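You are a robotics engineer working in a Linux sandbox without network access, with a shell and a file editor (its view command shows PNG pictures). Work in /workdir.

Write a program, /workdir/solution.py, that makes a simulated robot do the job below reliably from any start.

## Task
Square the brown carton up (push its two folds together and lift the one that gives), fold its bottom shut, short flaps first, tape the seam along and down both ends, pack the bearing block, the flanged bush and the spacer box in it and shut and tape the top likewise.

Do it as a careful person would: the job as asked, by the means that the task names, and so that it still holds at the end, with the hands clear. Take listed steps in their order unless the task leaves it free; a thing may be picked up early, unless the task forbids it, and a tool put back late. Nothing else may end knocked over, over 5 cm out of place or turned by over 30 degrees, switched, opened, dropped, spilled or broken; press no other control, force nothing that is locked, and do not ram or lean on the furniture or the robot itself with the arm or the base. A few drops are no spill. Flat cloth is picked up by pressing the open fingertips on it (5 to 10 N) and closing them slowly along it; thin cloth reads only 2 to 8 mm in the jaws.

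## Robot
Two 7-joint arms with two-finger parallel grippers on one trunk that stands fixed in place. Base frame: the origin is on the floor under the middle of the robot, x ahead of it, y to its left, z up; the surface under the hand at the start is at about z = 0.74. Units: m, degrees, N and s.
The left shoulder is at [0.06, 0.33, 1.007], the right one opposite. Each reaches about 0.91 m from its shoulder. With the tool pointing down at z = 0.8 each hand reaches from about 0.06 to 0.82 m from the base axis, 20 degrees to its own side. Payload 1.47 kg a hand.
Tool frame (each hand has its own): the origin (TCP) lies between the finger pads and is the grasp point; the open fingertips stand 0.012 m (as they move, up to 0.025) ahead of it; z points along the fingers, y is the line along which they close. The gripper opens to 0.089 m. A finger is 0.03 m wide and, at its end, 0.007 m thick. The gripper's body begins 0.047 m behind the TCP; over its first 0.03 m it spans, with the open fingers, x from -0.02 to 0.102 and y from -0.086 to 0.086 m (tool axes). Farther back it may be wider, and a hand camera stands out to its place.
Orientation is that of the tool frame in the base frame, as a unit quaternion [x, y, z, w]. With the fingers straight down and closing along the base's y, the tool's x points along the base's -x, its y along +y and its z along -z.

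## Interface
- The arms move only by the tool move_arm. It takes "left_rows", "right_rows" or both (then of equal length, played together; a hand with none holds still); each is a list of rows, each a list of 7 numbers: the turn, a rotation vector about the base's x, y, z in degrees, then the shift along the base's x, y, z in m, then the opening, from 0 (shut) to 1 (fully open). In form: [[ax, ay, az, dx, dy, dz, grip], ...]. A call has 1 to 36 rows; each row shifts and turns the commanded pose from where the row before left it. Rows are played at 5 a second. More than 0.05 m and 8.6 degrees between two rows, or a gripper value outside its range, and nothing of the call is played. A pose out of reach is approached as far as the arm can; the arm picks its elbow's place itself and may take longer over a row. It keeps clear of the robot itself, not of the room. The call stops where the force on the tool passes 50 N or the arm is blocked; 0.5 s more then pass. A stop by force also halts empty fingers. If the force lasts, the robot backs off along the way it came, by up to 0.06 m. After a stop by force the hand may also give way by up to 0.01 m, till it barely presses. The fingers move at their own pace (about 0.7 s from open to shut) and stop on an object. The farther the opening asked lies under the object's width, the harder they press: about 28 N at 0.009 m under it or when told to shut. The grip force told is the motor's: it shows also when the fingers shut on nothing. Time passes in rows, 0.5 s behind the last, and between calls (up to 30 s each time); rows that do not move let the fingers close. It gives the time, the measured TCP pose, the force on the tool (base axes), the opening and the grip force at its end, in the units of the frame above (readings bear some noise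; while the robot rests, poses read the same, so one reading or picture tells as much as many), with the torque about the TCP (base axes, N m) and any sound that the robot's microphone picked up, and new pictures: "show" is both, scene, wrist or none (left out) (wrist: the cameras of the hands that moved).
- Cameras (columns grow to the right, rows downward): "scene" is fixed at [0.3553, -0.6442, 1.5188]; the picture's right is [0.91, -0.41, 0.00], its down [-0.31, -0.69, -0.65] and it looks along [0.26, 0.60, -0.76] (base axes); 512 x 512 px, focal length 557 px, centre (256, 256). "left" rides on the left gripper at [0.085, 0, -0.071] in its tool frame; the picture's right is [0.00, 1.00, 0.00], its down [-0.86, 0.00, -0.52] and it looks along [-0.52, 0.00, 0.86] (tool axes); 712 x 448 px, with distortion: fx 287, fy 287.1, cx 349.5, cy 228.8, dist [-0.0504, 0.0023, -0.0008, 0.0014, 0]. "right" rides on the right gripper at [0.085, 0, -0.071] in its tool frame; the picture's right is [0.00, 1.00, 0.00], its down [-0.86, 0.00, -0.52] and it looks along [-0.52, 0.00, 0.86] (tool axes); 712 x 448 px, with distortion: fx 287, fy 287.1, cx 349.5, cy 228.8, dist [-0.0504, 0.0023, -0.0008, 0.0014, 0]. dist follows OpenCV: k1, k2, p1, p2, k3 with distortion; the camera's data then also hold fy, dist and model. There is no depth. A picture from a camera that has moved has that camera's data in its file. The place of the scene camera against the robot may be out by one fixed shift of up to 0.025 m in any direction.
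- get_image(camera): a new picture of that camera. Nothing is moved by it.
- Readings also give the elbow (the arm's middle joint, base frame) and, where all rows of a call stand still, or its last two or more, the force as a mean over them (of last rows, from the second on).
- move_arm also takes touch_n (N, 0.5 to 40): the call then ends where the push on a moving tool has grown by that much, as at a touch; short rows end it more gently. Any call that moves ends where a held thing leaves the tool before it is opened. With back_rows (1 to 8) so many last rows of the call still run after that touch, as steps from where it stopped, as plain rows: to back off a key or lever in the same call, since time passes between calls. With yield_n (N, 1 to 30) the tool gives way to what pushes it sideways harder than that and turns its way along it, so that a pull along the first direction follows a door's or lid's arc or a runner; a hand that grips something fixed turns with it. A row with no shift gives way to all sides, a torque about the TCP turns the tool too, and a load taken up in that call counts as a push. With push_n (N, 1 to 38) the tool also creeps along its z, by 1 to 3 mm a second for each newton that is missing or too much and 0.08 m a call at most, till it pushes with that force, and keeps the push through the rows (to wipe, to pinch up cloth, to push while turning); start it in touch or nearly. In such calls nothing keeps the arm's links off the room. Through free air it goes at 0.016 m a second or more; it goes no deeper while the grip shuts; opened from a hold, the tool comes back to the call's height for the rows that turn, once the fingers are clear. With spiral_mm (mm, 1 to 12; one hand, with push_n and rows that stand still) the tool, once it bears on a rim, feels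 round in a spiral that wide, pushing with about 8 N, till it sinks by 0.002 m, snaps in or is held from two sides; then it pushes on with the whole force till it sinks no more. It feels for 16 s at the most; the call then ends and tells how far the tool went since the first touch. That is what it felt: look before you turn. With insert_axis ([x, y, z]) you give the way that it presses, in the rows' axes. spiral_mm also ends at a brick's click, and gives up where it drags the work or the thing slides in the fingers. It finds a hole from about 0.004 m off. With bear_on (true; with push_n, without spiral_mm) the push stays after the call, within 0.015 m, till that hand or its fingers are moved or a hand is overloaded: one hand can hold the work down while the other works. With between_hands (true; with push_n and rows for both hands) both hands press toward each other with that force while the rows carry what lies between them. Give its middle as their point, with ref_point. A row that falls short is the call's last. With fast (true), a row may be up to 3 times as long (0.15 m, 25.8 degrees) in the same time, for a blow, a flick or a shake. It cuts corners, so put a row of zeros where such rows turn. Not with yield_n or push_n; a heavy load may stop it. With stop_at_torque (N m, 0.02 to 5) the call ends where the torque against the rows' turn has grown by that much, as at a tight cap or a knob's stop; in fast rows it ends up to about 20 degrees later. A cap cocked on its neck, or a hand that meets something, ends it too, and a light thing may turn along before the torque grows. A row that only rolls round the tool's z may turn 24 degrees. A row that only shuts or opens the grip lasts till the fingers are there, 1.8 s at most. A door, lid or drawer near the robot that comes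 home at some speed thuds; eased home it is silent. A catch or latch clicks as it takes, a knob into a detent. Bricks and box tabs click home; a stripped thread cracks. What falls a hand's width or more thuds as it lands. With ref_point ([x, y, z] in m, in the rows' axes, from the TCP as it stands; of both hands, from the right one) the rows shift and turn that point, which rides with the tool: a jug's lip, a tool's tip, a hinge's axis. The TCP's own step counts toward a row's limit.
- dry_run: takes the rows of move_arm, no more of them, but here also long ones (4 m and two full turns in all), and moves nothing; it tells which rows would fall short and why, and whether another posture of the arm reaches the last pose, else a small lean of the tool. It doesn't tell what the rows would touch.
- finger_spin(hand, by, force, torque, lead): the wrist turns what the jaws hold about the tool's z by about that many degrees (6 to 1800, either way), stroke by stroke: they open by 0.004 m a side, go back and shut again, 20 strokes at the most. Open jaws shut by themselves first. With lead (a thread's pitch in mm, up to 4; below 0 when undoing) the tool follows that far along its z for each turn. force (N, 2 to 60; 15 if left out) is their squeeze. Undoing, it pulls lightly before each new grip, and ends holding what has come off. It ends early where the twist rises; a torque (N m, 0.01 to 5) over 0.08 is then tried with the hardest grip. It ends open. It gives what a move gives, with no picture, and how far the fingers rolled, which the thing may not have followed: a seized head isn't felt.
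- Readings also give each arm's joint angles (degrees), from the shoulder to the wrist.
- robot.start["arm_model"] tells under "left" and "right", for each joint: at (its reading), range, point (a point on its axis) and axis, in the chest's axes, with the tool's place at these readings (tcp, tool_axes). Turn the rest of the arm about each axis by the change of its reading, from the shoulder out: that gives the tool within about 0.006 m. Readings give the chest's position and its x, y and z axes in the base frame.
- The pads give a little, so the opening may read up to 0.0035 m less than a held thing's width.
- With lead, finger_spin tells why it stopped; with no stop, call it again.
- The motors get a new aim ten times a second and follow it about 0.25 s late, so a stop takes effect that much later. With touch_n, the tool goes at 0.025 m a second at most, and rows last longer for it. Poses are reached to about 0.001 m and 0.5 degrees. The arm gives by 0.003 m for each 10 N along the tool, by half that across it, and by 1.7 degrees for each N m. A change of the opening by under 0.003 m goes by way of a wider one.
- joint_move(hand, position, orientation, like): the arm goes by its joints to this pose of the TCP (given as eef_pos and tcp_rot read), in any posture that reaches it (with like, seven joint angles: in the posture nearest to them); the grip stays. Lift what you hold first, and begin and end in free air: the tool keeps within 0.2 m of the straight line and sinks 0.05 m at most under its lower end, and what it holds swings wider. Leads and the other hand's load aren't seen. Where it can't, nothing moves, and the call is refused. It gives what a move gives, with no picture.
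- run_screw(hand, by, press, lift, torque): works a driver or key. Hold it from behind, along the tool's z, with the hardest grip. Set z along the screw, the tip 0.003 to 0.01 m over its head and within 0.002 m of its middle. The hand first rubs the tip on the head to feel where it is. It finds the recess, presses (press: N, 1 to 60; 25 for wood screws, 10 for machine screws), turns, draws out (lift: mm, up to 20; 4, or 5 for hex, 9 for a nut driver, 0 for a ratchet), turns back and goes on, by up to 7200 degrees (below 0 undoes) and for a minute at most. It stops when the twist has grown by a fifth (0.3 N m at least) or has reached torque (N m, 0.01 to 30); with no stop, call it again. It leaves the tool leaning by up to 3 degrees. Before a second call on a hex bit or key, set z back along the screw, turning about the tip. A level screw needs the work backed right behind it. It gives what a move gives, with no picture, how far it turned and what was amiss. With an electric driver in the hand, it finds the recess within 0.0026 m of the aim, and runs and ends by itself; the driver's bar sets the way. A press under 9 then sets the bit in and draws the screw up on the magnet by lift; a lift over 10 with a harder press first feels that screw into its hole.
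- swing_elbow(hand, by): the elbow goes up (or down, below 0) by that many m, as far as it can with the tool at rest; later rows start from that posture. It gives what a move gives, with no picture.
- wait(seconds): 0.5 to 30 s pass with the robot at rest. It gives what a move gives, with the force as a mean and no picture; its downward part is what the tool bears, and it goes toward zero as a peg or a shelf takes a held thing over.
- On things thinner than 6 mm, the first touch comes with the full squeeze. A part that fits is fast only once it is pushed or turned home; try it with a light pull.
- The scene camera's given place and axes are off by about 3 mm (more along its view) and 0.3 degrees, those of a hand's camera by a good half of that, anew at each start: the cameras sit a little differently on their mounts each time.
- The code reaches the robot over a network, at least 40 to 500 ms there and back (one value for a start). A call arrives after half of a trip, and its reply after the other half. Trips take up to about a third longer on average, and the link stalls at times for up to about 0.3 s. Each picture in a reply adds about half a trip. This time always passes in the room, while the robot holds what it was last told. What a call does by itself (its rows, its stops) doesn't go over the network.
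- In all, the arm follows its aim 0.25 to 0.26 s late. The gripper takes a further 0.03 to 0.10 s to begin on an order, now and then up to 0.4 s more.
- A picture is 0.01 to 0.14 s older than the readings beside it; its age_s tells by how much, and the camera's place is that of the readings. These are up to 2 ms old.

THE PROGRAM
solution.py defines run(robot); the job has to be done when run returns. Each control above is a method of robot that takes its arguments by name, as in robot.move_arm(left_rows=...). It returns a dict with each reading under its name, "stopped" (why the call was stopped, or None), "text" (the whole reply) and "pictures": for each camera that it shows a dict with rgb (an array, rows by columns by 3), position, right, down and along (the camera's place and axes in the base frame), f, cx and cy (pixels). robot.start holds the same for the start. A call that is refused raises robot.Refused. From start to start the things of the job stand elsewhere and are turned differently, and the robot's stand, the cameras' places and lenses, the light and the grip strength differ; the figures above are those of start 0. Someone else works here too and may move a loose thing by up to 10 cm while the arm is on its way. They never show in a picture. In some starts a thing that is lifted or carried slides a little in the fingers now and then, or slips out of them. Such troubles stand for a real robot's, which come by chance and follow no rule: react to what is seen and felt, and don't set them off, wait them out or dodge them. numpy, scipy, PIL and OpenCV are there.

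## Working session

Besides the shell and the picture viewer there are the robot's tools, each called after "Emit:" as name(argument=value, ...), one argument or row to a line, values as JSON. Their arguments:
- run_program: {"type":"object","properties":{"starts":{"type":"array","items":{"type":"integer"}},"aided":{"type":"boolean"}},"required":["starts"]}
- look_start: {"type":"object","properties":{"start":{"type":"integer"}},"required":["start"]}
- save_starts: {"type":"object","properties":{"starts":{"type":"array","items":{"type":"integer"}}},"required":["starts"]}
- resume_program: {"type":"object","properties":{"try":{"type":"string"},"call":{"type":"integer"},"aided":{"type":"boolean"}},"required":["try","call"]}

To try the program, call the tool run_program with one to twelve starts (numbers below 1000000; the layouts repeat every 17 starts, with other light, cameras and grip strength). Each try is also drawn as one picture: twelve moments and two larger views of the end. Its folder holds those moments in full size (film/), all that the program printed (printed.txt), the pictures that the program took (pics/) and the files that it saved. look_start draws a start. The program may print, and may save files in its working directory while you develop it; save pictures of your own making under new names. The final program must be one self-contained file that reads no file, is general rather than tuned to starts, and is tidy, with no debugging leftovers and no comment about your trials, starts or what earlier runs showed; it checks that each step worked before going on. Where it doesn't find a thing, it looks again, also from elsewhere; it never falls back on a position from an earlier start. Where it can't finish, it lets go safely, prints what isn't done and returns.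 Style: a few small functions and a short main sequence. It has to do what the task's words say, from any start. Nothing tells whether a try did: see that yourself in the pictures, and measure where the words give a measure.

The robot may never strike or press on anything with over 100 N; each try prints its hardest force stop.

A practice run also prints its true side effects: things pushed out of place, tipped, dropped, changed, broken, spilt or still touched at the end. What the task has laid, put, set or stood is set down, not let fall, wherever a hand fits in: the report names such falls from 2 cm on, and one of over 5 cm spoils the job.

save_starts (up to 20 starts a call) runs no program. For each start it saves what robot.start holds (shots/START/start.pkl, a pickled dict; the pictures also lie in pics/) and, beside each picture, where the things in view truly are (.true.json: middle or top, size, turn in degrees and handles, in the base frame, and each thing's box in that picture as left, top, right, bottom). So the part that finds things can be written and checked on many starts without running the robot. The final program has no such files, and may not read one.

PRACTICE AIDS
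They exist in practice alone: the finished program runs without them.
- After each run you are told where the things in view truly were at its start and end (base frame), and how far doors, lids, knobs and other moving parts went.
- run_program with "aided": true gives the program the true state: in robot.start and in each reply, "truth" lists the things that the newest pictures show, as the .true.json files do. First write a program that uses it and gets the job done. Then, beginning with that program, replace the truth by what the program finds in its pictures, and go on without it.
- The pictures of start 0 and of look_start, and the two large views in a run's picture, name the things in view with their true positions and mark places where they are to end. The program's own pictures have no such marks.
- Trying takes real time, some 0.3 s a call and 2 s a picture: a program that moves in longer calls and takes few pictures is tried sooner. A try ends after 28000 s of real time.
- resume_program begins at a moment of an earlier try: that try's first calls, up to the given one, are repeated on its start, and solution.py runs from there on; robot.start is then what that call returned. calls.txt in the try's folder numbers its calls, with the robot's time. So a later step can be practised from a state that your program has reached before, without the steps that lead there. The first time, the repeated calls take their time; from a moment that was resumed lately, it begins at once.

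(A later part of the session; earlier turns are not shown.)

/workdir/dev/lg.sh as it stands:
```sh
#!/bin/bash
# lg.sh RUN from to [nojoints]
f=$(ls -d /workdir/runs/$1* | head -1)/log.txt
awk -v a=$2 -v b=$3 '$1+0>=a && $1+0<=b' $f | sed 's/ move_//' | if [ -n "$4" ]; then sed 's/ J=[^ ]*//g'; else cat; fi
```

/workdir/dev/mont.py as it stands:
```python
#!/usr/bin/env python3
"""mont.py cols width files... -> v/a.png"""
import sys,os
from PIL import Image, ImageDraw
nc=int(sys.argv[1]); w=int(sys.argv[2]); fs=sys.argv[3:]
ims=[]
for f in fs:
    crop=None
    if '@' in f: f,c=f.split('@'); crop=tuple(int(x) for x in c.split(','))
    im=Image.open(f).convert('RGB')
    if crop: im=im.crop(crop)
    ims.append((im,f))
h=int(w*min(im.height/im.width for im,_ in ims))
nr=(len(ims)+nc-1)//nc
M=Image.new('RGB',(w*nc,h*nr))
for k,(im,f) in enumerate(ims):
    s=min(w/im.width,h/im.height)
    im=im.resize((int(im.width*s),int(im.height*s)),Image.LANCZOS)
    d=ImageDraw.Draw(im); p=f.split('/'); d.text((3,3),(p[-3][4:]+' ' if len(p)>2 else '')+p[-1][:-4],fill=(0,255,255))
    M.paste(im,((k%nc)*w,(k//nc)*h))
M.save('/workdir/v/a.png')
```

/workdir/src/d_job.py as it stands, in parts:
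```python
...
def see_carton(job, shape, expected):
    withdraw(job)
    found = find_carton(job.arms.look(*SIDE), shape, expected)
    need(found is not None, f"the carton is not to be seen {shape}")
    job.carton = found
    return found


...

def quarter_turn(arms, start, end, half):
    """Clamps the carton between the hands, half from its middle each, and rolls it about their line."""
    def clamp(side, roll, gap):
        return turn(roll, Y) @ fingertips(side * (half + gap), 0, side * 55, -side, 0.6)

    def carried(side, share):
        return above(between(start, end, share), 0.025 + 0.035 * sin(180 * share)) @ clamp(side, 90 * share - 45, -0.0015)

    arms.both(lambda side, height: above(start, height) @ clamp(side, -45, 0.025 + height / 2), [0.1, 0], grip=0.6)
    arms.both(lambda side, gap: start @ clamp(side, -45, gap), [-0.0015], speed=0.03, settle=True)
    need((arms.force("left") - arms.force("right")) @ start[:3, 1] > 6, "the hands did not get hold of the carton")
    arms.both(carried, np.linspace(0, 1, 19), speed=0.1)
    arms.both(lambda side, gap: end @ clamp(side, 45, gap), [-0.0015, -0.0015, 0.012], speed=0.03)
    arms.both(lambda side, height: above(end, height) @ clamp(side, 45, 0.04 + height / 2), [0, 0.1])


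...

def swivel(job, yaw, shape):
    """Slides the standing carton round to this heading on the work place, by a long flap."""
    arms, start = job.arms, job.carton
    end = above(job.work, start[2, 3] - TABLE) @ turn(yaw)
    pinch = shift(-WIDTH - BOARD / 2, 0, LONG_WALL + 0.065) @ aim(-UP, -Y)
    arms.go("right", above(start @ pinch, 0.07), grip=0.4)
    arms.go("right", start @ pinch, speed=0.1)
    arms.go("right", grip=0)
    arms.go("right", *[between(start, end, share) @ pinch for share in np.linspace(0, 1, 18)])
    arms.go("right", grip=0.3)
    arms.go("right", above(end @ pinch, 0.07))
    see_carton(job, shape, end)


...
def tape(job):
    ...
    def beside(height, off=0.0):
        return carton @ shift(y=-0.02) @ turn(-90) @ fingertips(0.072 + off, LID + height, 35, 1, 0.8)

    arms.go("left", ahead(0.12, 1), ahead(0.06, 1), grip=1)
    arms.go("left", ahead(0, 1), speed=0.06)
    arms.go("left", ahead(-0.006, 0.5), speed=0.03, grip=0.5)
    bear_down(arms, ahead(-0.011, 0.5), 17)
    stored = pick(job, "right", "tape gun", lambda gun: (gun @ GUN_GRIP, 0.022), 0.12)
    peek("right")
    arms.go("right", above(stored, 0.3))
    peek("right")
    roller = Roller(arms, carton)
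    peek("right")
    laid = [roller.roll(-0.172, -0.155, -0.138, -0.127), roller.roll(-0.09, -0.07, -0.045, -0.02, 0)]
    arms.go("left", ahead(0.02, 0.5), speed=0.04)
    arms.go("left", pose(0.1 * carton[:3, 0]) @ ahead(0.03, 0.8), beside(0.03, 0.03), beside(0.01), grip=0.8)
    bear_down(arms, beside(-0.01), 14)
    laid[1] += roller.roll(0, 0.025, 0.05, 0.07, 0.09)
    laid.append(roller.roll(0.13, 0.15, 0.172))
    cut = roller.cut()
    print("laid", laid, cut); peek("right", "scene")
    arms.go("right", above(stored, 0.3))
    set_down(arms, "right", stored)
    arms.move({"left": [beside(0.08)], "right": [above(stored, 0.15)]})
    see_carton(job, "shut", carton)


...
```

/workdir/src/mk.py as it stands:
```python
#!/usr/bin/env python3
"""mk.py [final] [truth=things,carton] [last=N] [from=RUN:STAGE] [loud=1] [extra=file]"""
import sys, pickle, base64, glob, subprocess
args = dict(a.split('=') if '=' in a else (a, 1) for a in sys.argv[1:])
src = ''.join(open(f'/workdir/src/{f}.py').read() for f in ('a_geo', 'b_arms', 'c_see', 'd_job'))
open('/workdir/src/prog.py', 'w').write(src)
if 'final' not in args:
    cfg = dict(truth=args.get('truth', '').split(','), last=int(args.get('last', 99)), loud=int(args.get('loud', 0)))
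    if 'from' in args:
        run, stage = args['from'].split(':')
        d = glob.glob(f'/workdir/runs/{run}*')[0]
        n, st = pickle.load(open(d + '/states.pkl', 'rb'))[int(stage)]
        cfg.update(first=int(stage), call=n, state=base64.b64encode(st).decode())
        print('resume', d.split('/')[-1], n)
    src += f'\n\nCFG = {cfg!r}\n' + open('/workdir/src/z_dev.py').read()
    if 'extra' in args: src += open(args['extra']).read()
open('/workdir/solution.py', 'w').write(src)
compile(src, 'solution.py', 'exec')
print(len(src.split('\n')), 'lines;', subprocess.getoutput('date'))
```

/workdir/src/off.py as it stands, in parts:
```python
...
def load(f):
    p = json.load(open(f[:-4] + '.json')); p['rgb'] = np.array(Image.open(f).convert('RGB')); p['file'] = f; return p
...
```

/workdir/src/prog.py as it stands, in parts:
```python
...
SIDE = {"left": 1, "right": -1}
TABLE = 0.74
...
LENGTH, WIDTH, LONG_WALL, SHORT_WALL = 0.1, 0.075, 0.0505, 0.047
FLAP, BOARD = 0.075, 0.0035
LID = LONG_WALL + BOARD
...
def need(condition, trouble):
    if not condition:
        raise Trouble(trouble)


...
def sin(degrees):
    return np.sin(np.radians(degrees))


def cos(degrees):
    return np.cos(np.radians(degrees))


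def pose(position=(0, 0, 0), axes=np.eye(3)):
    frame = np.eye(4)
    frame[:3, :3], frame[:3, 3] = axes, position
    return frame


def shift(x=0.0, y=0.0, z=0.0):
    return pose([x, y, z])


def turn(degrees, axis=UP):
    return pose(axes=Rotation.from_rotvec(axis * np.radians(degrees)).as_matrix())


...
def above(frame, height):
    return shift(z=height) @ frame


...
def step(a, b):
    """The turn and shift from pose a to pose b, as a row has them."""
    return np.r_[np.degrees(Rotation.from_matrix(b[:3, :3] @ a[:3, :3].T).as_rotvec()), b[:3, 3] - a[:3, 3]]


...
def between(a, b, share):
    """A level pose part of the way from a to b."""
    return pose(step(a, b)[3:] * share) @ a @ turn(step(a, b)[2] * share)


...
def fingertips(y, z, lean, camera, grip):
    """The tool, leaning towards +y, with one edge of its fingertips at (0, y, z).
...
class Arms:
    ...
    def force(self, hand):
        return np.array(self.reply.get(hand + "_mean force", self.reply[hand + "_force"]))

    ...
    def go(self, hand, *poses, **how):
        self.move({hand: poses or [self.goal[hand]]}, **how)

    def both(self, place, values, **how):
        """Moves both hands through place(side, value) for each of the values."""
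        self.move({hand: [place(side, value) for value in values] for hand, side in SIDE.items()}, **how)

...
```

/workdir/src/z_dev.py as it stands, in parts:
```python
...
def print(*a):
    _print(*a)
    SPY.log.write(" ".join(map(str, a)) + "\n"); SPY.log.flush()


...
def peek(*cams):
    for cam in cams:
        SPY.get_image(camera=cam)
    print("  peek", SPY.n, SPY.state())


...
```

```bash
cd /workdir && dev/lg.sh 034 144 186 1 | sed 's/|l [^|]*|/|/' | cut -c1-200; grep laid runs/034_start16/log.txt; dev/lg.sh 034 187 191 | cut -c1-300; ls runs/034_start16/pics/*.png | tail -22 | xargs -n1 basename | tr '\n' ' '
```

```text
144 t=261 tape:631/pick:333 |r p=[0.581,-0.584,0.771] e=[0,-1,0],0 F=[0.6,-0.1,-0.4] w=45.6
145 t=262 tape:631/pick:336 |r p=[0.58,-0.584,0.772] e=[0,-1,1],0 F=[0.4,-0.3,0.3] w=22.1
146 t=262 get_i tape:632/peek:828
147 t=264 tape:633 |r p=[0.58,-0.583,1.071] e=[-1,0,0],1 F=[0.6,0.5,-3.7] w=22.1
148 t=264 get_i tape:634/peek:828
149 t=270 tape:635/__init__:559 |r p=[0.712,-0.057,1.062] e=[0,0,0],0 F=[0.0,-0.1,-4.2] w=22.1
150 t=270 get_i tape:636/peek:828
151 t=272 tape:637/roll:586 |r p=[0.695,-0.052,1.065] e=[3,-3,2],2 F=[5.1,-2.2,-4.1] w=22.1
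152 t=274 tape:637/roll:586 |r p=[0.695,-0.052,1.082] e=[3,-3,2],2 F=[4.5,-2.3,-4.1] w=22.1 heard rip
153 t=277 tape:637/roll:586 |r p=[0.695,-0.051,1.099] e=[3,-2,2],2 F=[4.9,-2.3,-4.2] w=22.1
154 t=278 tape:637/roll:586 |r p=[0.694,-0.052,1.109] e=[3,-3,1],2 F=[4.7,-2.1,-4.7] w=22.3 heard rip
155 t=282 tape:637/roll:586 |r p=[0.677,-0.043,1.131] e=[-1,1,9],1 F=[0.8,0.2,5.2] w=22.2 heard rip
156 t=283 tape:637/roll:586 |r p=[0.677,-0.043,1.131] e=[-1,1,8],1 F=[1.2,0.2,5.1] w=22.2
157 t=284 tape:637/roll:586 |r p=[0.678,-0.042,1.131] e=[0,1,7],0 F=[0.8,-0.2,4.1] w=22.2
158 t=287 tape:637/roll:586 |r p=[0.66,-0.036,1.131] e=[0,0,7],0 F=[0.9,-0.6,4.3] w=22.2 heard rip
159 t=289 tape:637/roll:586 |r p=[0.636,-0.028,1.131] e=[0,0,7],0 F=[0.9,-0.1,4.1] w=22.2 heard rip
160 t=292 tape:637/roll:586 |r p=[0.612,-0.018,1.131] e=[-1,0,7],0 F=[0.9,-0.0,4.1] w=22.2 heard rip
161 t=294 tape:637/roll:586 |r p=[0.594,-0.011,1.131] e=[0,0,7],0 F=[1.0,-0.3,3.2] w=22.2 heard rip
162 t=296 tape:638 |l p=[0.492,0.032,0.95] e=[-1,0,-18],0 F=[0.3,-0.1,-0.1] w=44.1 STOP row 4 (left hand): the held thing left the tool; the comman
163 t=297 tape:638 |l p=[0.493,0.032,0.966] e=[0,0,-1],0 F=[-0.4,-0.1,-0.6] w=44.1
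164 t=302 tape:639 |l p=[0.612,0.061,0.953] e=[0,1,-1],0 F=[-0.6,-0.2,0.1] w=71.4
165 t=304 tape:640/bear_down:610 |l p=[0.612,0.06,0.942] e=[1,-1,8],0 F=[-4.2,1.4,13.3] w=72.5
166 t=306 tape:641/roll:586 |r p=[0.594,-0.012,1.131] e=[0,-2,7],1 F=[-0.1,0.2,4.2] w=22.2
167 t=309 tape:641/roll:586 |r p=[0.529,0.015,1.133] e=[2,-1,7],1 F=[0.7,-0.4,4.4] w=22.2 heard rip
168 t=313 tape:641/roll:586 |r p=[0.461,0.042,1.123] e=[1,-1,6],1 F=[0.1,-0.1,3.3] w=22.2 heard rip
169 t=317 tape:641/roll:586 |r p=[0.409,0.062,1.108] e=[0,-1,6],2 F=[-0.0,0.0,3.3] w=22.2 heard rip, rip
170 t=320 tape:641/roll:586 |r p=[0.362,0.081,1.086] e=[0,0,5],2 F=[0.3,-0.1,3.2] w=22.2 heard rip
171 t=323 tape:642/roll:586 |r p=[0.338,0.091,1.056] e=[-1,0,-1],1 F=[-4.6,1.8,-3.4] w=22.2 heard rip
172 t=326 tape:642/roll:586 |r p=[0.339,0.091,1.036] e=[-1,0,-2],1 F=[-4.6,2.0,-3.7] w=22.2 heard rip
173 t=328 tape:642/roll:586 |r p=[0.338,0.091,1.015] e=[-2,0,0],1 F=[-3.9,1.8,-4.2] w=22.2 heard rip
174 t=329 tape:642/roll:586 |r p=[0.339,0.09,1.014] e=[-2,0,-1],1 F=[-4.9,2.2,-3.5] w=22.2
175 t=331 tape:643/cut:600 |r p=[0.361,0.082,1.031] e=[-2,1,-2],1 F=[-5.7,2.2,-3.5] w=22.4 heard snap
176 t=333 tape:643/cut:603 |r p=[0.33,0.094,1.129] e=[0,0,0],1 F=[0.2,-0.3,-4.3] w=22.2
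177 t=333 get_i tape:644/peek:828
178 t=333 get_i tape:644/peek:828
179 t=338 tape:645 |r p=[0.582,-0.586,1.069] e=[1,-3,-2],1 F=[-0.2,0.9,-3.4] w=22.2
180 t=341 tape:646/set_down:347 |r p=[0.583,-0.585,0.783] e=[2,-2,0],1 F=[1.3,-0.3,-2.4] w=22.2
181 t=343 tape:646/set_down:348 |r p=[0.581,-0.584,0.772] e=[0,-2,7],1 F=[-0.1,0.2,-0.9] w=22.2 STOP row 7 (right hand): the force on the tool changed by as muc
182 t=344 tape:646/set_down:350 |r p=[0.582,-0.584,0.772] e=[2,0,0],1 F=[-0.0,0.1,-0.6] w=33.7
183 t=346 tape:647 |r p=[0.583,-0.583,0.922] e=[2,0,1],1 F=[-0.1,-0.2,0.0] w=33.7
184 t=349 see_carton:313/withdraw:307 |r p=[0.515,-0.212,1.108] e=[0,-2,0],1 F=[-0.7,0.0,0.9] w=88.7
185 t=353 joint see_carton:313/withdraw:309 |l p=[0.515,0.21,1.107] e=[0,0,0],0 F=[0.3,0.0,0.2] w=88.8
186 t=355 joint see_carton:313/withdraw:309 |r p=[0.515,-0.21,1.108] e=[0,0,0],0 F=[0.5,-0.5,1.1] w=88.7
laid [2, 10, 3] True
187 t=356 tape:648/see_carton:314 |l p=[0.515,0.21,1.108] e=[0,0,-1],0 F=[0.2,0.0,0.0] w=88.8 J=[2,-24,2,131,43,48,-10] |r p=[0.515,-0.21,1.108] e=[0,0,0],0 F=[-0.2,0.0,-0.1] w=88.7 J=[2,-24,2,131,43,49,-10]
188 t=356 get_i tape:648/see_carton:314
189 t=356 get_i tape:648/see_carton:314
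  189 shut: off plan [2.5,-4.9,1.3] ((0.0008), (0.0)) vis n/a walls 89 89 91 bot 90 90 90 90 top 0 -0 0 2
190 t=363 turn_over:466/quarter_turn:450 |l p=[0.618,0.121,0.866] e=[2,-1,0],0 F=[0.4,0.7,0.6] w=52.7 J=[-40,45,51,109,50,43,-175] |r p=[0.528,-0.116,0.866] e=[0,0,0],0 F=[0.3,0.4,0.9] w=52.9 J=[-77,-48,98,149,147,68,-175] LIM LIM
191 t=365 turn_over:466/quarter_turn:451 |l p=[0.611,0.102,0.865] e=[3,5,-1],1 F=[2.4,6.3,0.7] w=53.1 J=[-40,46,54,111,51,39,-175] |r p=[0.536,-0.095,0.866] e=[-1,-4,0],0 F=[-2.7,-5.6,1.1] w=53.5 J=[-75,-58,98,147,151,69,-166] LIM
169_right.png 177_right.png 181_right.png 183_right.png 186_right.png 216_right.png 217_scene.png 228_left.png 229_right.png 240_left.png 241_right.png 252_left.png 253_right.png 265_left.png 266_right.png 269_left.png 281_left.png 294_left.png 308_left.png 309_right.png 
```

View /workdir/runs/034_start16/film.png

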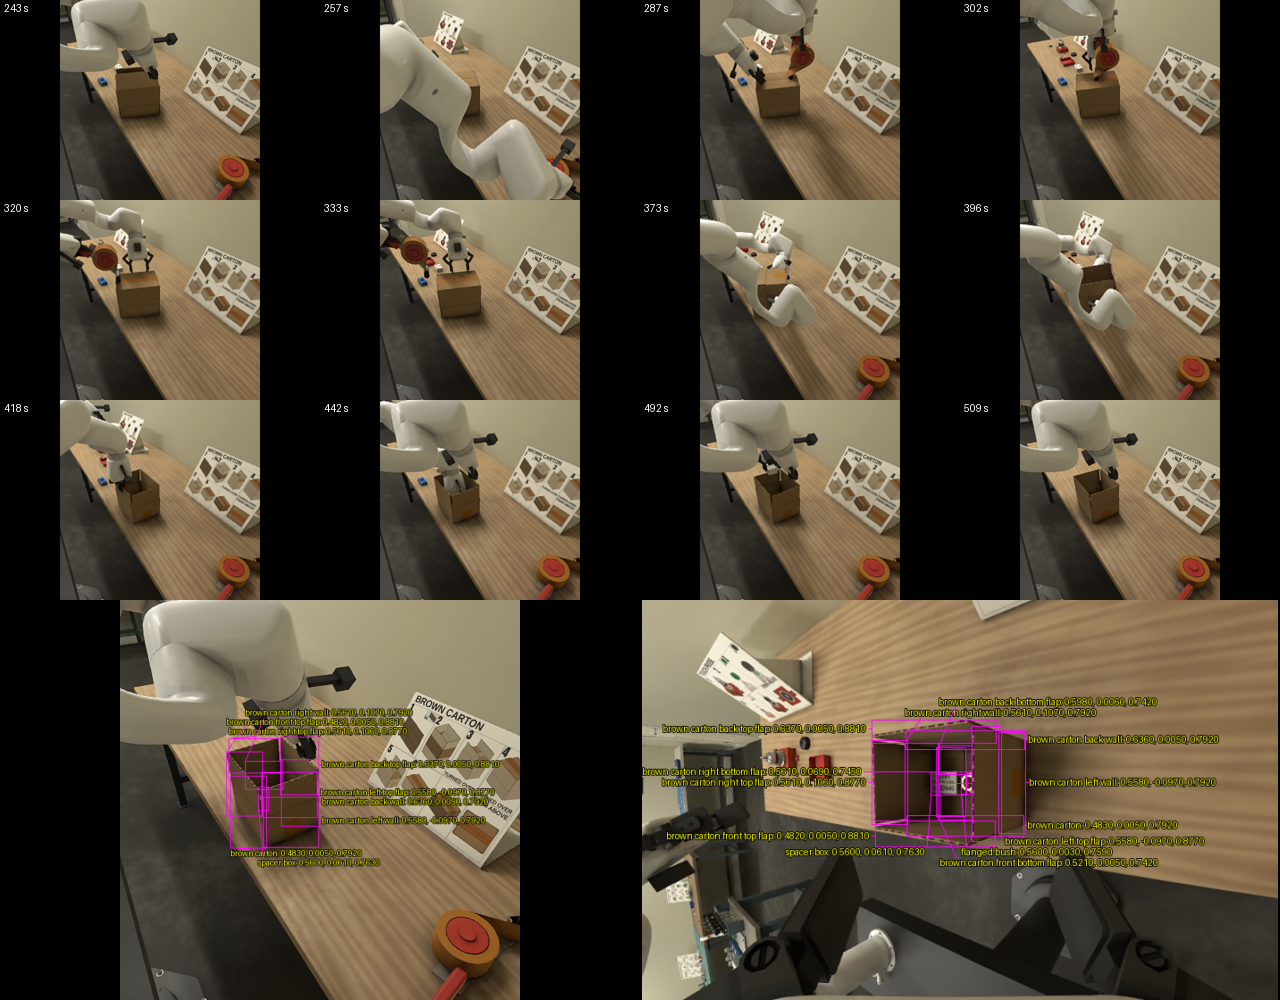

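```bash
cd /workdir && grep -h "quarter_turn" runs/029_start16/log.txt runs/028_start9/log.txt runs/028_start16/log.txt | cut -c1-290 | head -16; cat dev/kin.py | head -80; dev/mont.py 3 520 runs/034_start16/pics/{177_right,181_right,183_right,186_right,216_right,228_left,229_right,240_left,241_right}.png
```

```text
74 t=144 move_ stand_bottom_up:454/quarter_turn:444 |l p=[0.563,0.192,0.819] e=[-3,0,0],0 F=[1.0,0.1,0.2] w=52.8 J=[104,-77,-110,138,-13,5,-135] |r p=[0.559,-0.112,0.82] e=[2,0,1],0 F=[0.1,-0.2,-0.6] w=52.9 J=[119,-75,-113,140,-14,-14,-128]
75 t=146 move_ stand_bottom_up:454/quarter_turn:445 |l p=[0.565,0.17,0.819] e=[0,5,0],0 F=[-0.8,6.3,0.5] w=53.8 J=[108,-76,-111,137,-13,1,-134] |r p=[0.561,-0.091,0.82] e=[3,-5,1],1 F=[0.7,-6.0,0.9] w=53.6 J=[123,-74,-113,139,-13,-17,-126]
76 t=151 move_ stand_bottom_up:454/quarter_turn:447 |l p=[0.559,0.172,0.891] e=[-1,6,0],0 F=[0.0,6.6,-0.1] w=53.3 J=[133,-60,-119,92,12,77,-63] |r p=[0.562,-0.089,0.89] e=[2,-4,-1],1 F=[0.3,-6.3,-1.0] w=53.2 J=[141,-60,-120,93,15,69,-60]
77 t=153 move_ stand_bottom_up:454/quarter_turn:448 |l p=[0.559,0.181,0.867] e=[-1,1,1],0 F=[-0.8,0.3,0.5] w=52.7 J=[133,-61,-122,92,11,77,-65] |r p=[0.561,-0.098,0.867] e=[1,1,1],0 F=[-0.5,-0.5,-0.4] w=52.9 J=[141,-61,-121,93,14,69,-62]
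78 t=155 move_ stand_bottom_up:454/quarter_turn:449 |l p=[0.56,0.259,0.968] e=[0,2,2],0 F=[0.0,0.7,0.5] w=52.7 J=[126,-55,-118,84,14,93,-61] |r p=[0.561,-0.178,0.968] e=[0,-2,2],0 F=[0.5,-0.3,0.2] w=52.9 J=[131,-52,-117,90,17,84,-59]
73 t=134 move_ stand_bottom_up:454/quarter_turn:444 |l p=[0.568,0.152,0.818] e=[1,2,-1],0 F=[0.8,0.8,-0.4] w=52.8 J=[111,-77,-111,137,-15,-1,-132] |r p=[0.559,-0.151,0.821] e=[0,2,2],0 F=[0.5,0.6,-0.1] w=52.9 J=[111,-76,-112,140,-16,-8,-129]
74 t=136 move_ stand_bottom_up:454/quarter_turn:445 |l p=[0.569,0.13,0.819] e=[2,6,0],0 F=[-0.1,7.7,-0.4] w=53.2 J=[115,-76,-112,136,-14,-5,-130] |r p=[0.562,-0.131,0.821] e=[3,-4,2],1 F=[1.0,-7.7,1.6] w=53.3 J=[115,-75,-113,140,-16,-11,-127]
75 t=141 move_ stand_bottom_up:454/quarter_turn:447 |l p=[0.562,0.13,0.892] e=[2,5,1],0 F=[-1.5,7.8,0.2] w=53.2 J=[137,-60,-119,92,14,74,-62] |r p=[0.563,-0.13,0.89] e=[3,-5,-1],0 F=[0.7,-7.6,-0.9] w=53.1 J=[137,-60,-119,92,13,73,-61]
76 t=143 move_ stand_bottom_up:454/quarter_turn:448 |l p=[0.56,0.139,0.866] e=[0,1,0],0 F=[-1.1,0.3,0.0] w=52.8 J=[137,-62,-121,93,13,73,-64] |r p=[0.56,-0.139,0.866] e=[0,0,0],0 F=[-0.6,-0.7,0.3] w=52.9 J=[136,-62,-120,93,12,73,-63]
77 t=145 move_ stand_bottom_up:454/quarter_turn:449 |l p=[0.559,0.218,0.965] e=[-1,2,-1],0 F=[1.0,-0.4,-0.5] w=52.8 J=[128,-54,-117,88,15,88,-61] |r p=[0.561,-0.216,0.967] e=[1,1,1],0 F=[-0.2,0.1,0.4] w=52.9 J=[128,-54,-116,87,15,88,-60]
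import numpy as np, pickle
from scipy.spatial.transform import Rotation as Rot
from lib import *
def rodr(a,t):
    K=np.array([[0,-a[2],a[1]],[a[2],0,-a[0]],[-a[1],a[0],0]])
    return np.eye(3)+np.sin(t)*K+(1-np.cos(t))*K@K
class Kin:
    def __init__(s,m,chest=(0,0,1.007)):
        s.q0=np.radians(m['at']); s.lim=np.radians(m['range']); s.P=np.array(m['point'])+chest; s.A=np.array([unit(a) for a in m['axis']])
        s.T=pose(np.array(m['tcp'])+chest,np.array(m['tool_axes']).T)
    def fk(s,q):
        R=np.eye(3);t=np.zeros(3);P=[];A=[]
        for i in range(7):
            p=R@s.P[i]+t;a=R@s.A[i];P.append(p);A.append(a)
            Q=rodr(a,q[i]-s.q0[i]);R=Q@R;t=Q@(t-p)+p
        return pose(t,R)@s.T,np.array(P),np.array(A)
S=pickle.load(open('/workdir/shots/0/start.pkl','rb'))
K={h:Kin(S['arm_model'][h]) for h in HANDS}

def ik(h,T,q,iters=60,centre=0.0):
    k=K[h]; q=np.array(q,float); mid=k.lim.mean(1); half=(k.lim[:,1]-k.lim[:,0])/2
    for i in range(iters):
        F,P,A=k.fk(q); d=step(F,T); e=np.r_[np.radians(d[:3])*0.3,d[3:]]
        J=np.r_[A.T*0.3,np.cross(A,F[:3,3]-P).T]
        Jp=J.T@np.linalg.inv(J@J.T+1e-4*np.eye(6))
        dq=Jp@e
        if centre and i<iters-8: dq+=(np.eye(7)-Jp@J)@(-centre*((q-mid)/half)**5)
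        m=np.abs(dq).max()
        if m>0.4: dq*=0.4/m
        q=np.clip(q+dq,k.lim[:,0],k.lim[:,1])
        if not centre and np.linalg.norm(e)<1e-5: break
    return q,np.linalg.norm(e)
def sols(h,T,n=30,seed=0):
    rng=np.random.default_rng(seed); k=K[h]; out=[]
    for _ in range(n):
        q,e=ik(h,T,rng.uniform(k.lim[:,0],k.lim[:,1])*0.7,80,0.3)
        if e<1e-3 and not any(np.abs(q-o).max()<0.5 for o in out): out.append(q)
    return out
def margin(h,q): return np.degrees(np.minimum(q-K[h].lim[:,0],K[h].lim[:,1]-q)).min()
def show(h,T,tag='',n=30,top=3):
    ss=sorted(sols(h,T,n),key=lambda q:-margin(h,q))
    print(tag,h,len(ss))
    for q in ss[:top]:
        F,P,A=K[h].fk(q); print('   ',np.round(np.degrees(q)).astype(int).tolist(),'m',round(margin(h,q)),'elbow',P[3].round(2),'wrist',P[5].round(2))
```

View /workdir/v/a.png

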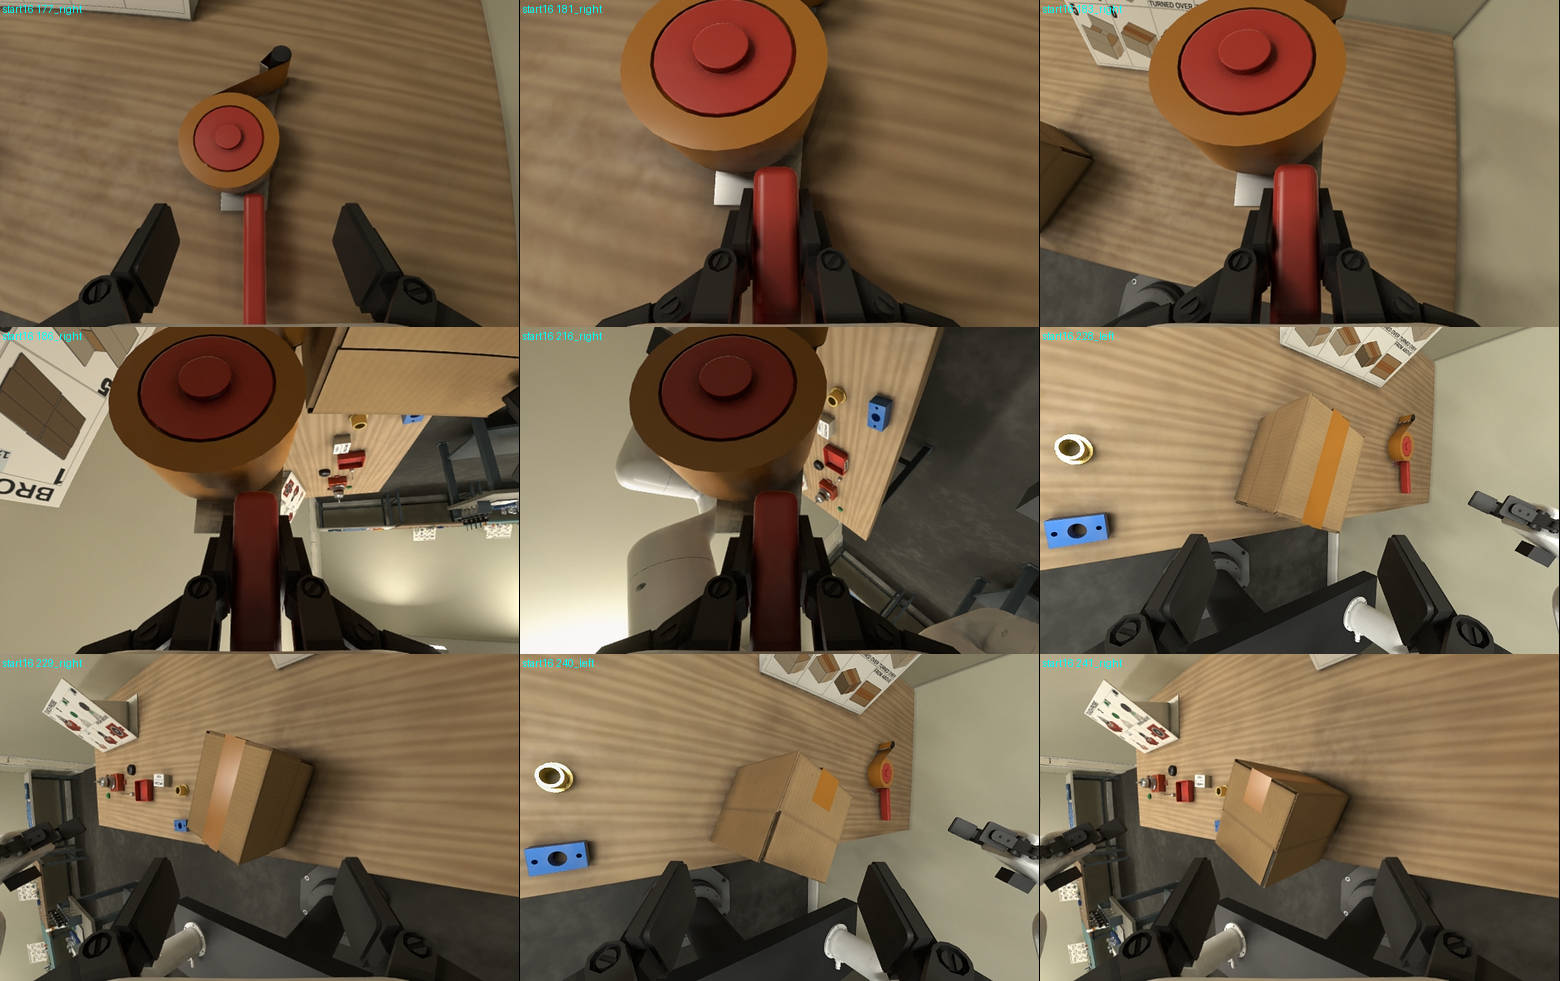

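```bash
cd /workdir/src && cat > k.py <<'E'
import sys, pickle, numpy as np
from off import *
def rodr(a,t):
    K=np.array([[0,-a[2],a[1]],[a[2],0,-a[0]],[-a[1],a[0],0]])
    return np.eye(3)+np.sin(t)*K+(1-np.cos(t))*K@K
class Kin:
    def __init__(s,m,chest=(0,0,1.007)):
        s.q0=np.radians(m['at']); s.lim=np.radians(m['range']); s.P=np.array(m['point'])+chest; s.A=np.array([np.array(a)/norm(a) for a in m['axis']])
        s.T=pose(np.array(m['tcp'])+chest,np.array(m['tool_axes']).T)
    def fk(s,q):
        R=np.eye(3);t=np.zeros(3);P=[];A=[]
        for i in range(7):
            p=R@s.P[i]+t;a=R@s.A[i];P.append(p);A.append(a)
            Q=rodr(a,q[i]-s.q0[i]);R=Q@R;t=Q@(t-p)+p
        return pose(t,R)@s.T,np.array(P),np.array(A)
S=pickle.load(open('/workdir/shots/0/start.pkl','rb'))
K={h:Kin(S['arm_model'][h]) for h in SIDE}
def ik(h,T,q,iters=60,centre=0.0):
    k=K[h]; q=np.array(q,float); mid=k.lim.mean(1); half=(k.lim[:,1]-k.lim[:,0])/2
    for i in range(iters):
        F,P,A=k.fk(q); d=step(F,T); e=np.r_[np.radians(d[:3])*0.3,d[3:]]
        J=np.r_[A.T*0.3,np.cross(A,F[:3,3]-P).T]
        Jp=J.T@np.linalg.inv(J@J.T+1e-4*np.eye(6))
        dq=Jp@e
        if centre and i<iters-8: dq+=(np.eye(7)-Jp@J)@(-centre*((q-mid)/half)**5)
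        m=np.abs(dq).max()
        if m>0.4: dq*=0.4/m
        q=np.clip(q+dq,k.lim[:,0],k.lim[:,1])
        if not centre and np.linalg.norm(e)<1e-5: break
    return q,np.linalg.norm(e)
def near(h,T,like,centre=0,tag=''):
    q,e=ik(h,T,np.radians(like),80,centre); F,P,A=K[h].fk(q)
    print(tag,h,np.round(np.degrees(q)).astype(int).tolist(),'err %.3f'%e,'elbow',P[3].round(2),'wrist',P[5].round(2)); return np.degrees(q)
E
cat > t2.py <<'E'
from k import *
for x in (0.49,0.56,0.6):
  for yaw in (-32,-22):
    c=shift(x,0,TABLE+0.125)@turn(yaw)
    for h,side in SIDE.items():
        q=[115,-75,-113,130,-14,10,-130]
        for roll,gap,hh in (-45,0.12,0.2),(-45,0,0),(45,0,-0.07):
            q=near(h,above(c,hh)@turn(roll,Y)@fingertips(side*(WIDTH+gap),0,side*55,-side,0.6),q,0.1,f'{x} {yaw} {roll} {hh}')
E
python3 t2.py
```

```text
0.49 -32 -45 0.2 left [117, -75, -83, 95, -13, 67, -123] err 0.000 elbow [0.24 0.56 1.09] wrist [0.56 0.43 1.14]
0.49 -32 -45 0 left [118, -87, -100, 119, -28, 40, -127] err 0.000 elbow [0.24 0.56 1.01] wrist [0.49 0.33 0.95]
0.49 -32 45 -0.07 left [166, -92, -106, 43, -21, 111, -64] err 0.000 elbow [0.36 0.35 0.98] wrist [0.69 0.26 0.92]
0.49 -32 -45 0.2 right [30, -71, -3, 181, 22, 4, -76] err 0.010 elbow [-0.16 -0.46  1.15] wrist [ 0.14 -0.29  1.11]
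0.49 -32 -45 0 right [64, 30, -31, 164, -1, -76, -35] err 0.000 elbow [ 0.16 -0.17  1.24] wrist [ 0.23 -0.24  0.9 ]
0.49 -32 45 -0.07 right [-15, 50, 12, 127, -94, -57, 56] err 0.000 elbow [ 0.31 -0.38  1.16] wrist [ 0.42 -0.34  0.83]
0.49 -22 -45 0.2 left [103, -73, -80, 114, -13, 53, -118] err 0.000 elbow [0.17 0.59 1.1 ] wrist [0.48 0.44 1.14]
0.49 -22 -45 0 left [112, -84, -103, 131, -33, 24, -120] err 0.000 elbow [0.22 0.58 1.03] wrist [0.44 0.33 0.94]
0.49 -22 45 -0.07 left [149, -87, -109, 72, -16, 91, -59] err 0.000 elbow [0.34 0.44 1.01] wrist [0.64 0.29 0.92]
0.49 -22 -45 0.2 right [43, -66, -40, 175, -11, 5, -79] err 0.000 elbow [-0.1  -0.53  1.16] wrist [ 0.19 -0.35  1.1 ]
0.49 -22 -45 0 right [135, -58, -112, 164, 1, -64, -110] err 0.000 elbow [ 0.28 -0.48  1.15] wrist [ 0.23 -0.21  0.93]
0.49 -22 45 -0.07 right [118, -63, -113, 138, 21, 24, -70] err 0.000 elbow [ 0.23 -0.55  1.12] wrist [ 0.4  -0.31  0.93]
0.56 -32 -45 0.2 left [133, -76, -86, 71, -16, 76, -125] err 0.000 elbow [0.29 0.5  1.08] wrist [0.63 0.43 1.15]
0.56 -32 -45 0 left [128, -89, -99, 101, -25, 47, -130] err 0.000 elbow [0.28 0.53 1.  ] wrist [0.56 0.32 0.95]
0.56 -32 45 -0.07 left [175, -90, -130, 22, -1, 118, -72] err 0.061 elbow [0.36 0.32 0.97] wrist [0.7  0.3  0.94]
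0.56 -32 -45 0.2 right [43, -48, -23, 172, 15, -13, -82] err 0.000 elbow [-0.06 -0.47  1.24] wrist [ 0.21 -0.29  1.11]
0.56 -32 -45 0 right [64, 36, -41, 153, -12, -71, -26] err 0.000 elbow [ 0.18 -0.16  1.22] wrist [ 0.31 -0.25  0.9 ]
0.56 -32 45 -0.07 right [-11, 56, 11, 108, -100, -59, 71] err 0.000 elbow [ 0.33 -0.37  1.13] wrist [ 0.51 -0.34  0.83]
0.56 -22 -45 0.2 left [116, -74, -84, 96, -14, 58, -120] err 0.000 elbow [0.23 0.56 1.09] wrist [0.55 0.44 1.14]
0.56 -22 -45 0 left [121, -87, -101, 115, -29, 31, -123] err 0.000 elbow [0.25 0.56 1.01] wrist [0.51 0.32 0.94]
0.56 -22 45 -0.07 left [170, -90, -118, 32, -8, 109, -66] err 0.040 elbow [0.36 0.33 0.98] wrist [0.7  0.29 0.93]
0.56 -22 -45 0.2 right [58, -52, -52, 163, -9, -4, -85] err 0.000 elbow [-0.02 -0.53  1.21] wrist [ 0.26 -0.34  1.11]
0.56 -22 -45 0 right [134, -58, -112, 153, -1, -52, -110] err 0.000 elbow [ 0.28 -0.48  1.14] wrist [ 0.3  -0.21  0.93]
0.56 -22 45 -0.07 right [125, -68, -115, 123, 14, 30, -62] err 0.000 elbow [ 0.26 -0.53  1.1 ] wrist [ 0.47 -0.31  0.92]
0.6 -32 -45 0.2 left [145, -77, -87, 50, -18, 85, -127] err 0.000 elbow [0.32 0.45 1.08] wrist [0.67 0.43 1.15]
0.6 -32 -45 0 left [135, -90, -98, 89, -24, 52, -132] err 0.000 elbow [0.3 0.5 1. ] wrist [0.6  0.32 0.95]
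0.6 -32 45 -0.07 left [175, -95, -129, 7, -4, 125, -72] err 0.118 elbow [0.35 0.31 0.95] wrist [0.7  0.37 0.94]
0.6 -32 -45 0.2 right [53, -40, -35, 165, 10, -16, -83] err 0.000 elbow [-0.01 -0.47  1.26] wrist [ 0.25 -0.29  1.11]
0.6 -32 -45 0 right [144, -61, -112, 146, 11, -64, -111] err 0.000 elbow [ 0.3  -0.44  1.13] wrist [ 0.31 -0.16  0.93]
0.6 -32 45 -0.07 right [127, -66, -114, 125, 28, 19, -69] err 0.000 elbow [ 0.26 -0.52  1.1 ] wrist [ 0.46 -0.29  0.93]
0.6 -22 -45 0.2 left [124, -74, -86, 84, -15, 63, -120] err 0.000 elbow [0.26 0.53 1.09] wrist [0.59 0.44 1.14]
0.6 -22 -45 0 left [126, -88, -100, 105, -27, 36, -124] err 0.000 elbow [0.28 0.54 1.01] wrist [0.55 0.32 0.95]
0.6 -22 45 -0.07 left [169, -89, -124, 27, -3, 110, -67] err 0.104 elbow [0.36 0.35 0.98] wrist [0.7  0.34 0.93]
0.6 -22 -45 0.2 right [68, -47, -60, 156, -8, -5, -87] err 0.000 elbow [ 0.03 -0.53  1.22] wrist [ 0.3  -0.34  1.11]
0.6 -22 -45 0 right [135, -59, -113, 146, -1, -46, -110] err 0.000 elbow [ 0.28 -0.48  1.14] wrist [ 0.34 -0.21  0.93]
0.6 -22 45 -0.07 right [129, -71, -115, 114, 10, 34, -58] err 0.000 elbow [ 0.27 -0.52  1.08] wrist [ 0.51 -0.31  0.92]
```

```bash
cd /workdir/src && python3 - <<'E'
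s=open('d_job.py').read()
a=s.index("def quarter_turn"); b=s.index("def swivel")
s=s[:a]+'''def carry(job, start, end, half, roll, shape):
    """Clamps the carton between the hands, half from its middle each, and rolls it about their line."""
    def clamp(side, share, gap):
        return turn(roll * (share - 0.5), Y) @ fingertips(side * (half + gap), 0, side * 55, -side, 0.6)

    def carried(side, share):
        return above(between(start, end, share), 0.025 + 0.035 * sin(2 * roll * share)) @ clamp(side, share, -0.0015)

    arms = job.arms
    arms.both(lambda side, height: above(start, height) @ clamp(side, 0, 0.025 + height / 2), [0.1, 0], grip=0.6)
    arms.both(lambda side, gap: start @ clamp(side, 0, gap), [-0.0015], speed=0.03, settle=True)
    need((arms.force("left") - arms.force("right")) @ start[:3, 1] > 6, "the hands did not get hold of the carton")
    arms.both(carried, np.linspace(0, 1, 19), speed=0.1)
    arms.both(lambda side, gap: end @ clamp(side, 1, gap), [-0.0015, -0.0015, 0.012], speed=0.03)
    arms.both(lambda side, height: above(end, height) @ clamp(side, 1, 0.04 + height / 2), [0, 0.1])
    return see_carton(job, shape, end)


def stand_bottom_up(job):
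    carry(job, job.carton, above(job.work, LONG_WALL + FLAP), LENGTH, 90, "open")


def turn_over(job):
    square = carry(job, job.carton @ turn(-90), above(job.work, LONG_WALL + FLAP), WIDTH, 0, "shut across")
    on_end = carry(job, square, above(job.work, LENGTH + BOARD), WIDTH, 90, "on end")
    job.carton = carry(job, on_end, above(job.work, LID), WIDTH, 90, "open across") @ turn(90)
    swivel(job, 0, "open")


'''+s[b:]
s=s.replace("""    peek("right")
    arms.go("right", above(stored, 0.3))
    peek("right")
""","""    arms.go("right", above(stored, 0.3))
""").replace('peek("right", "scene")','peek("right")')
open('d_job.py','w').write(s)
E
./mk.py truth=things,carton
```

```text
858 lines; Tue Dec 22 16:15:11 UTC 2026
```

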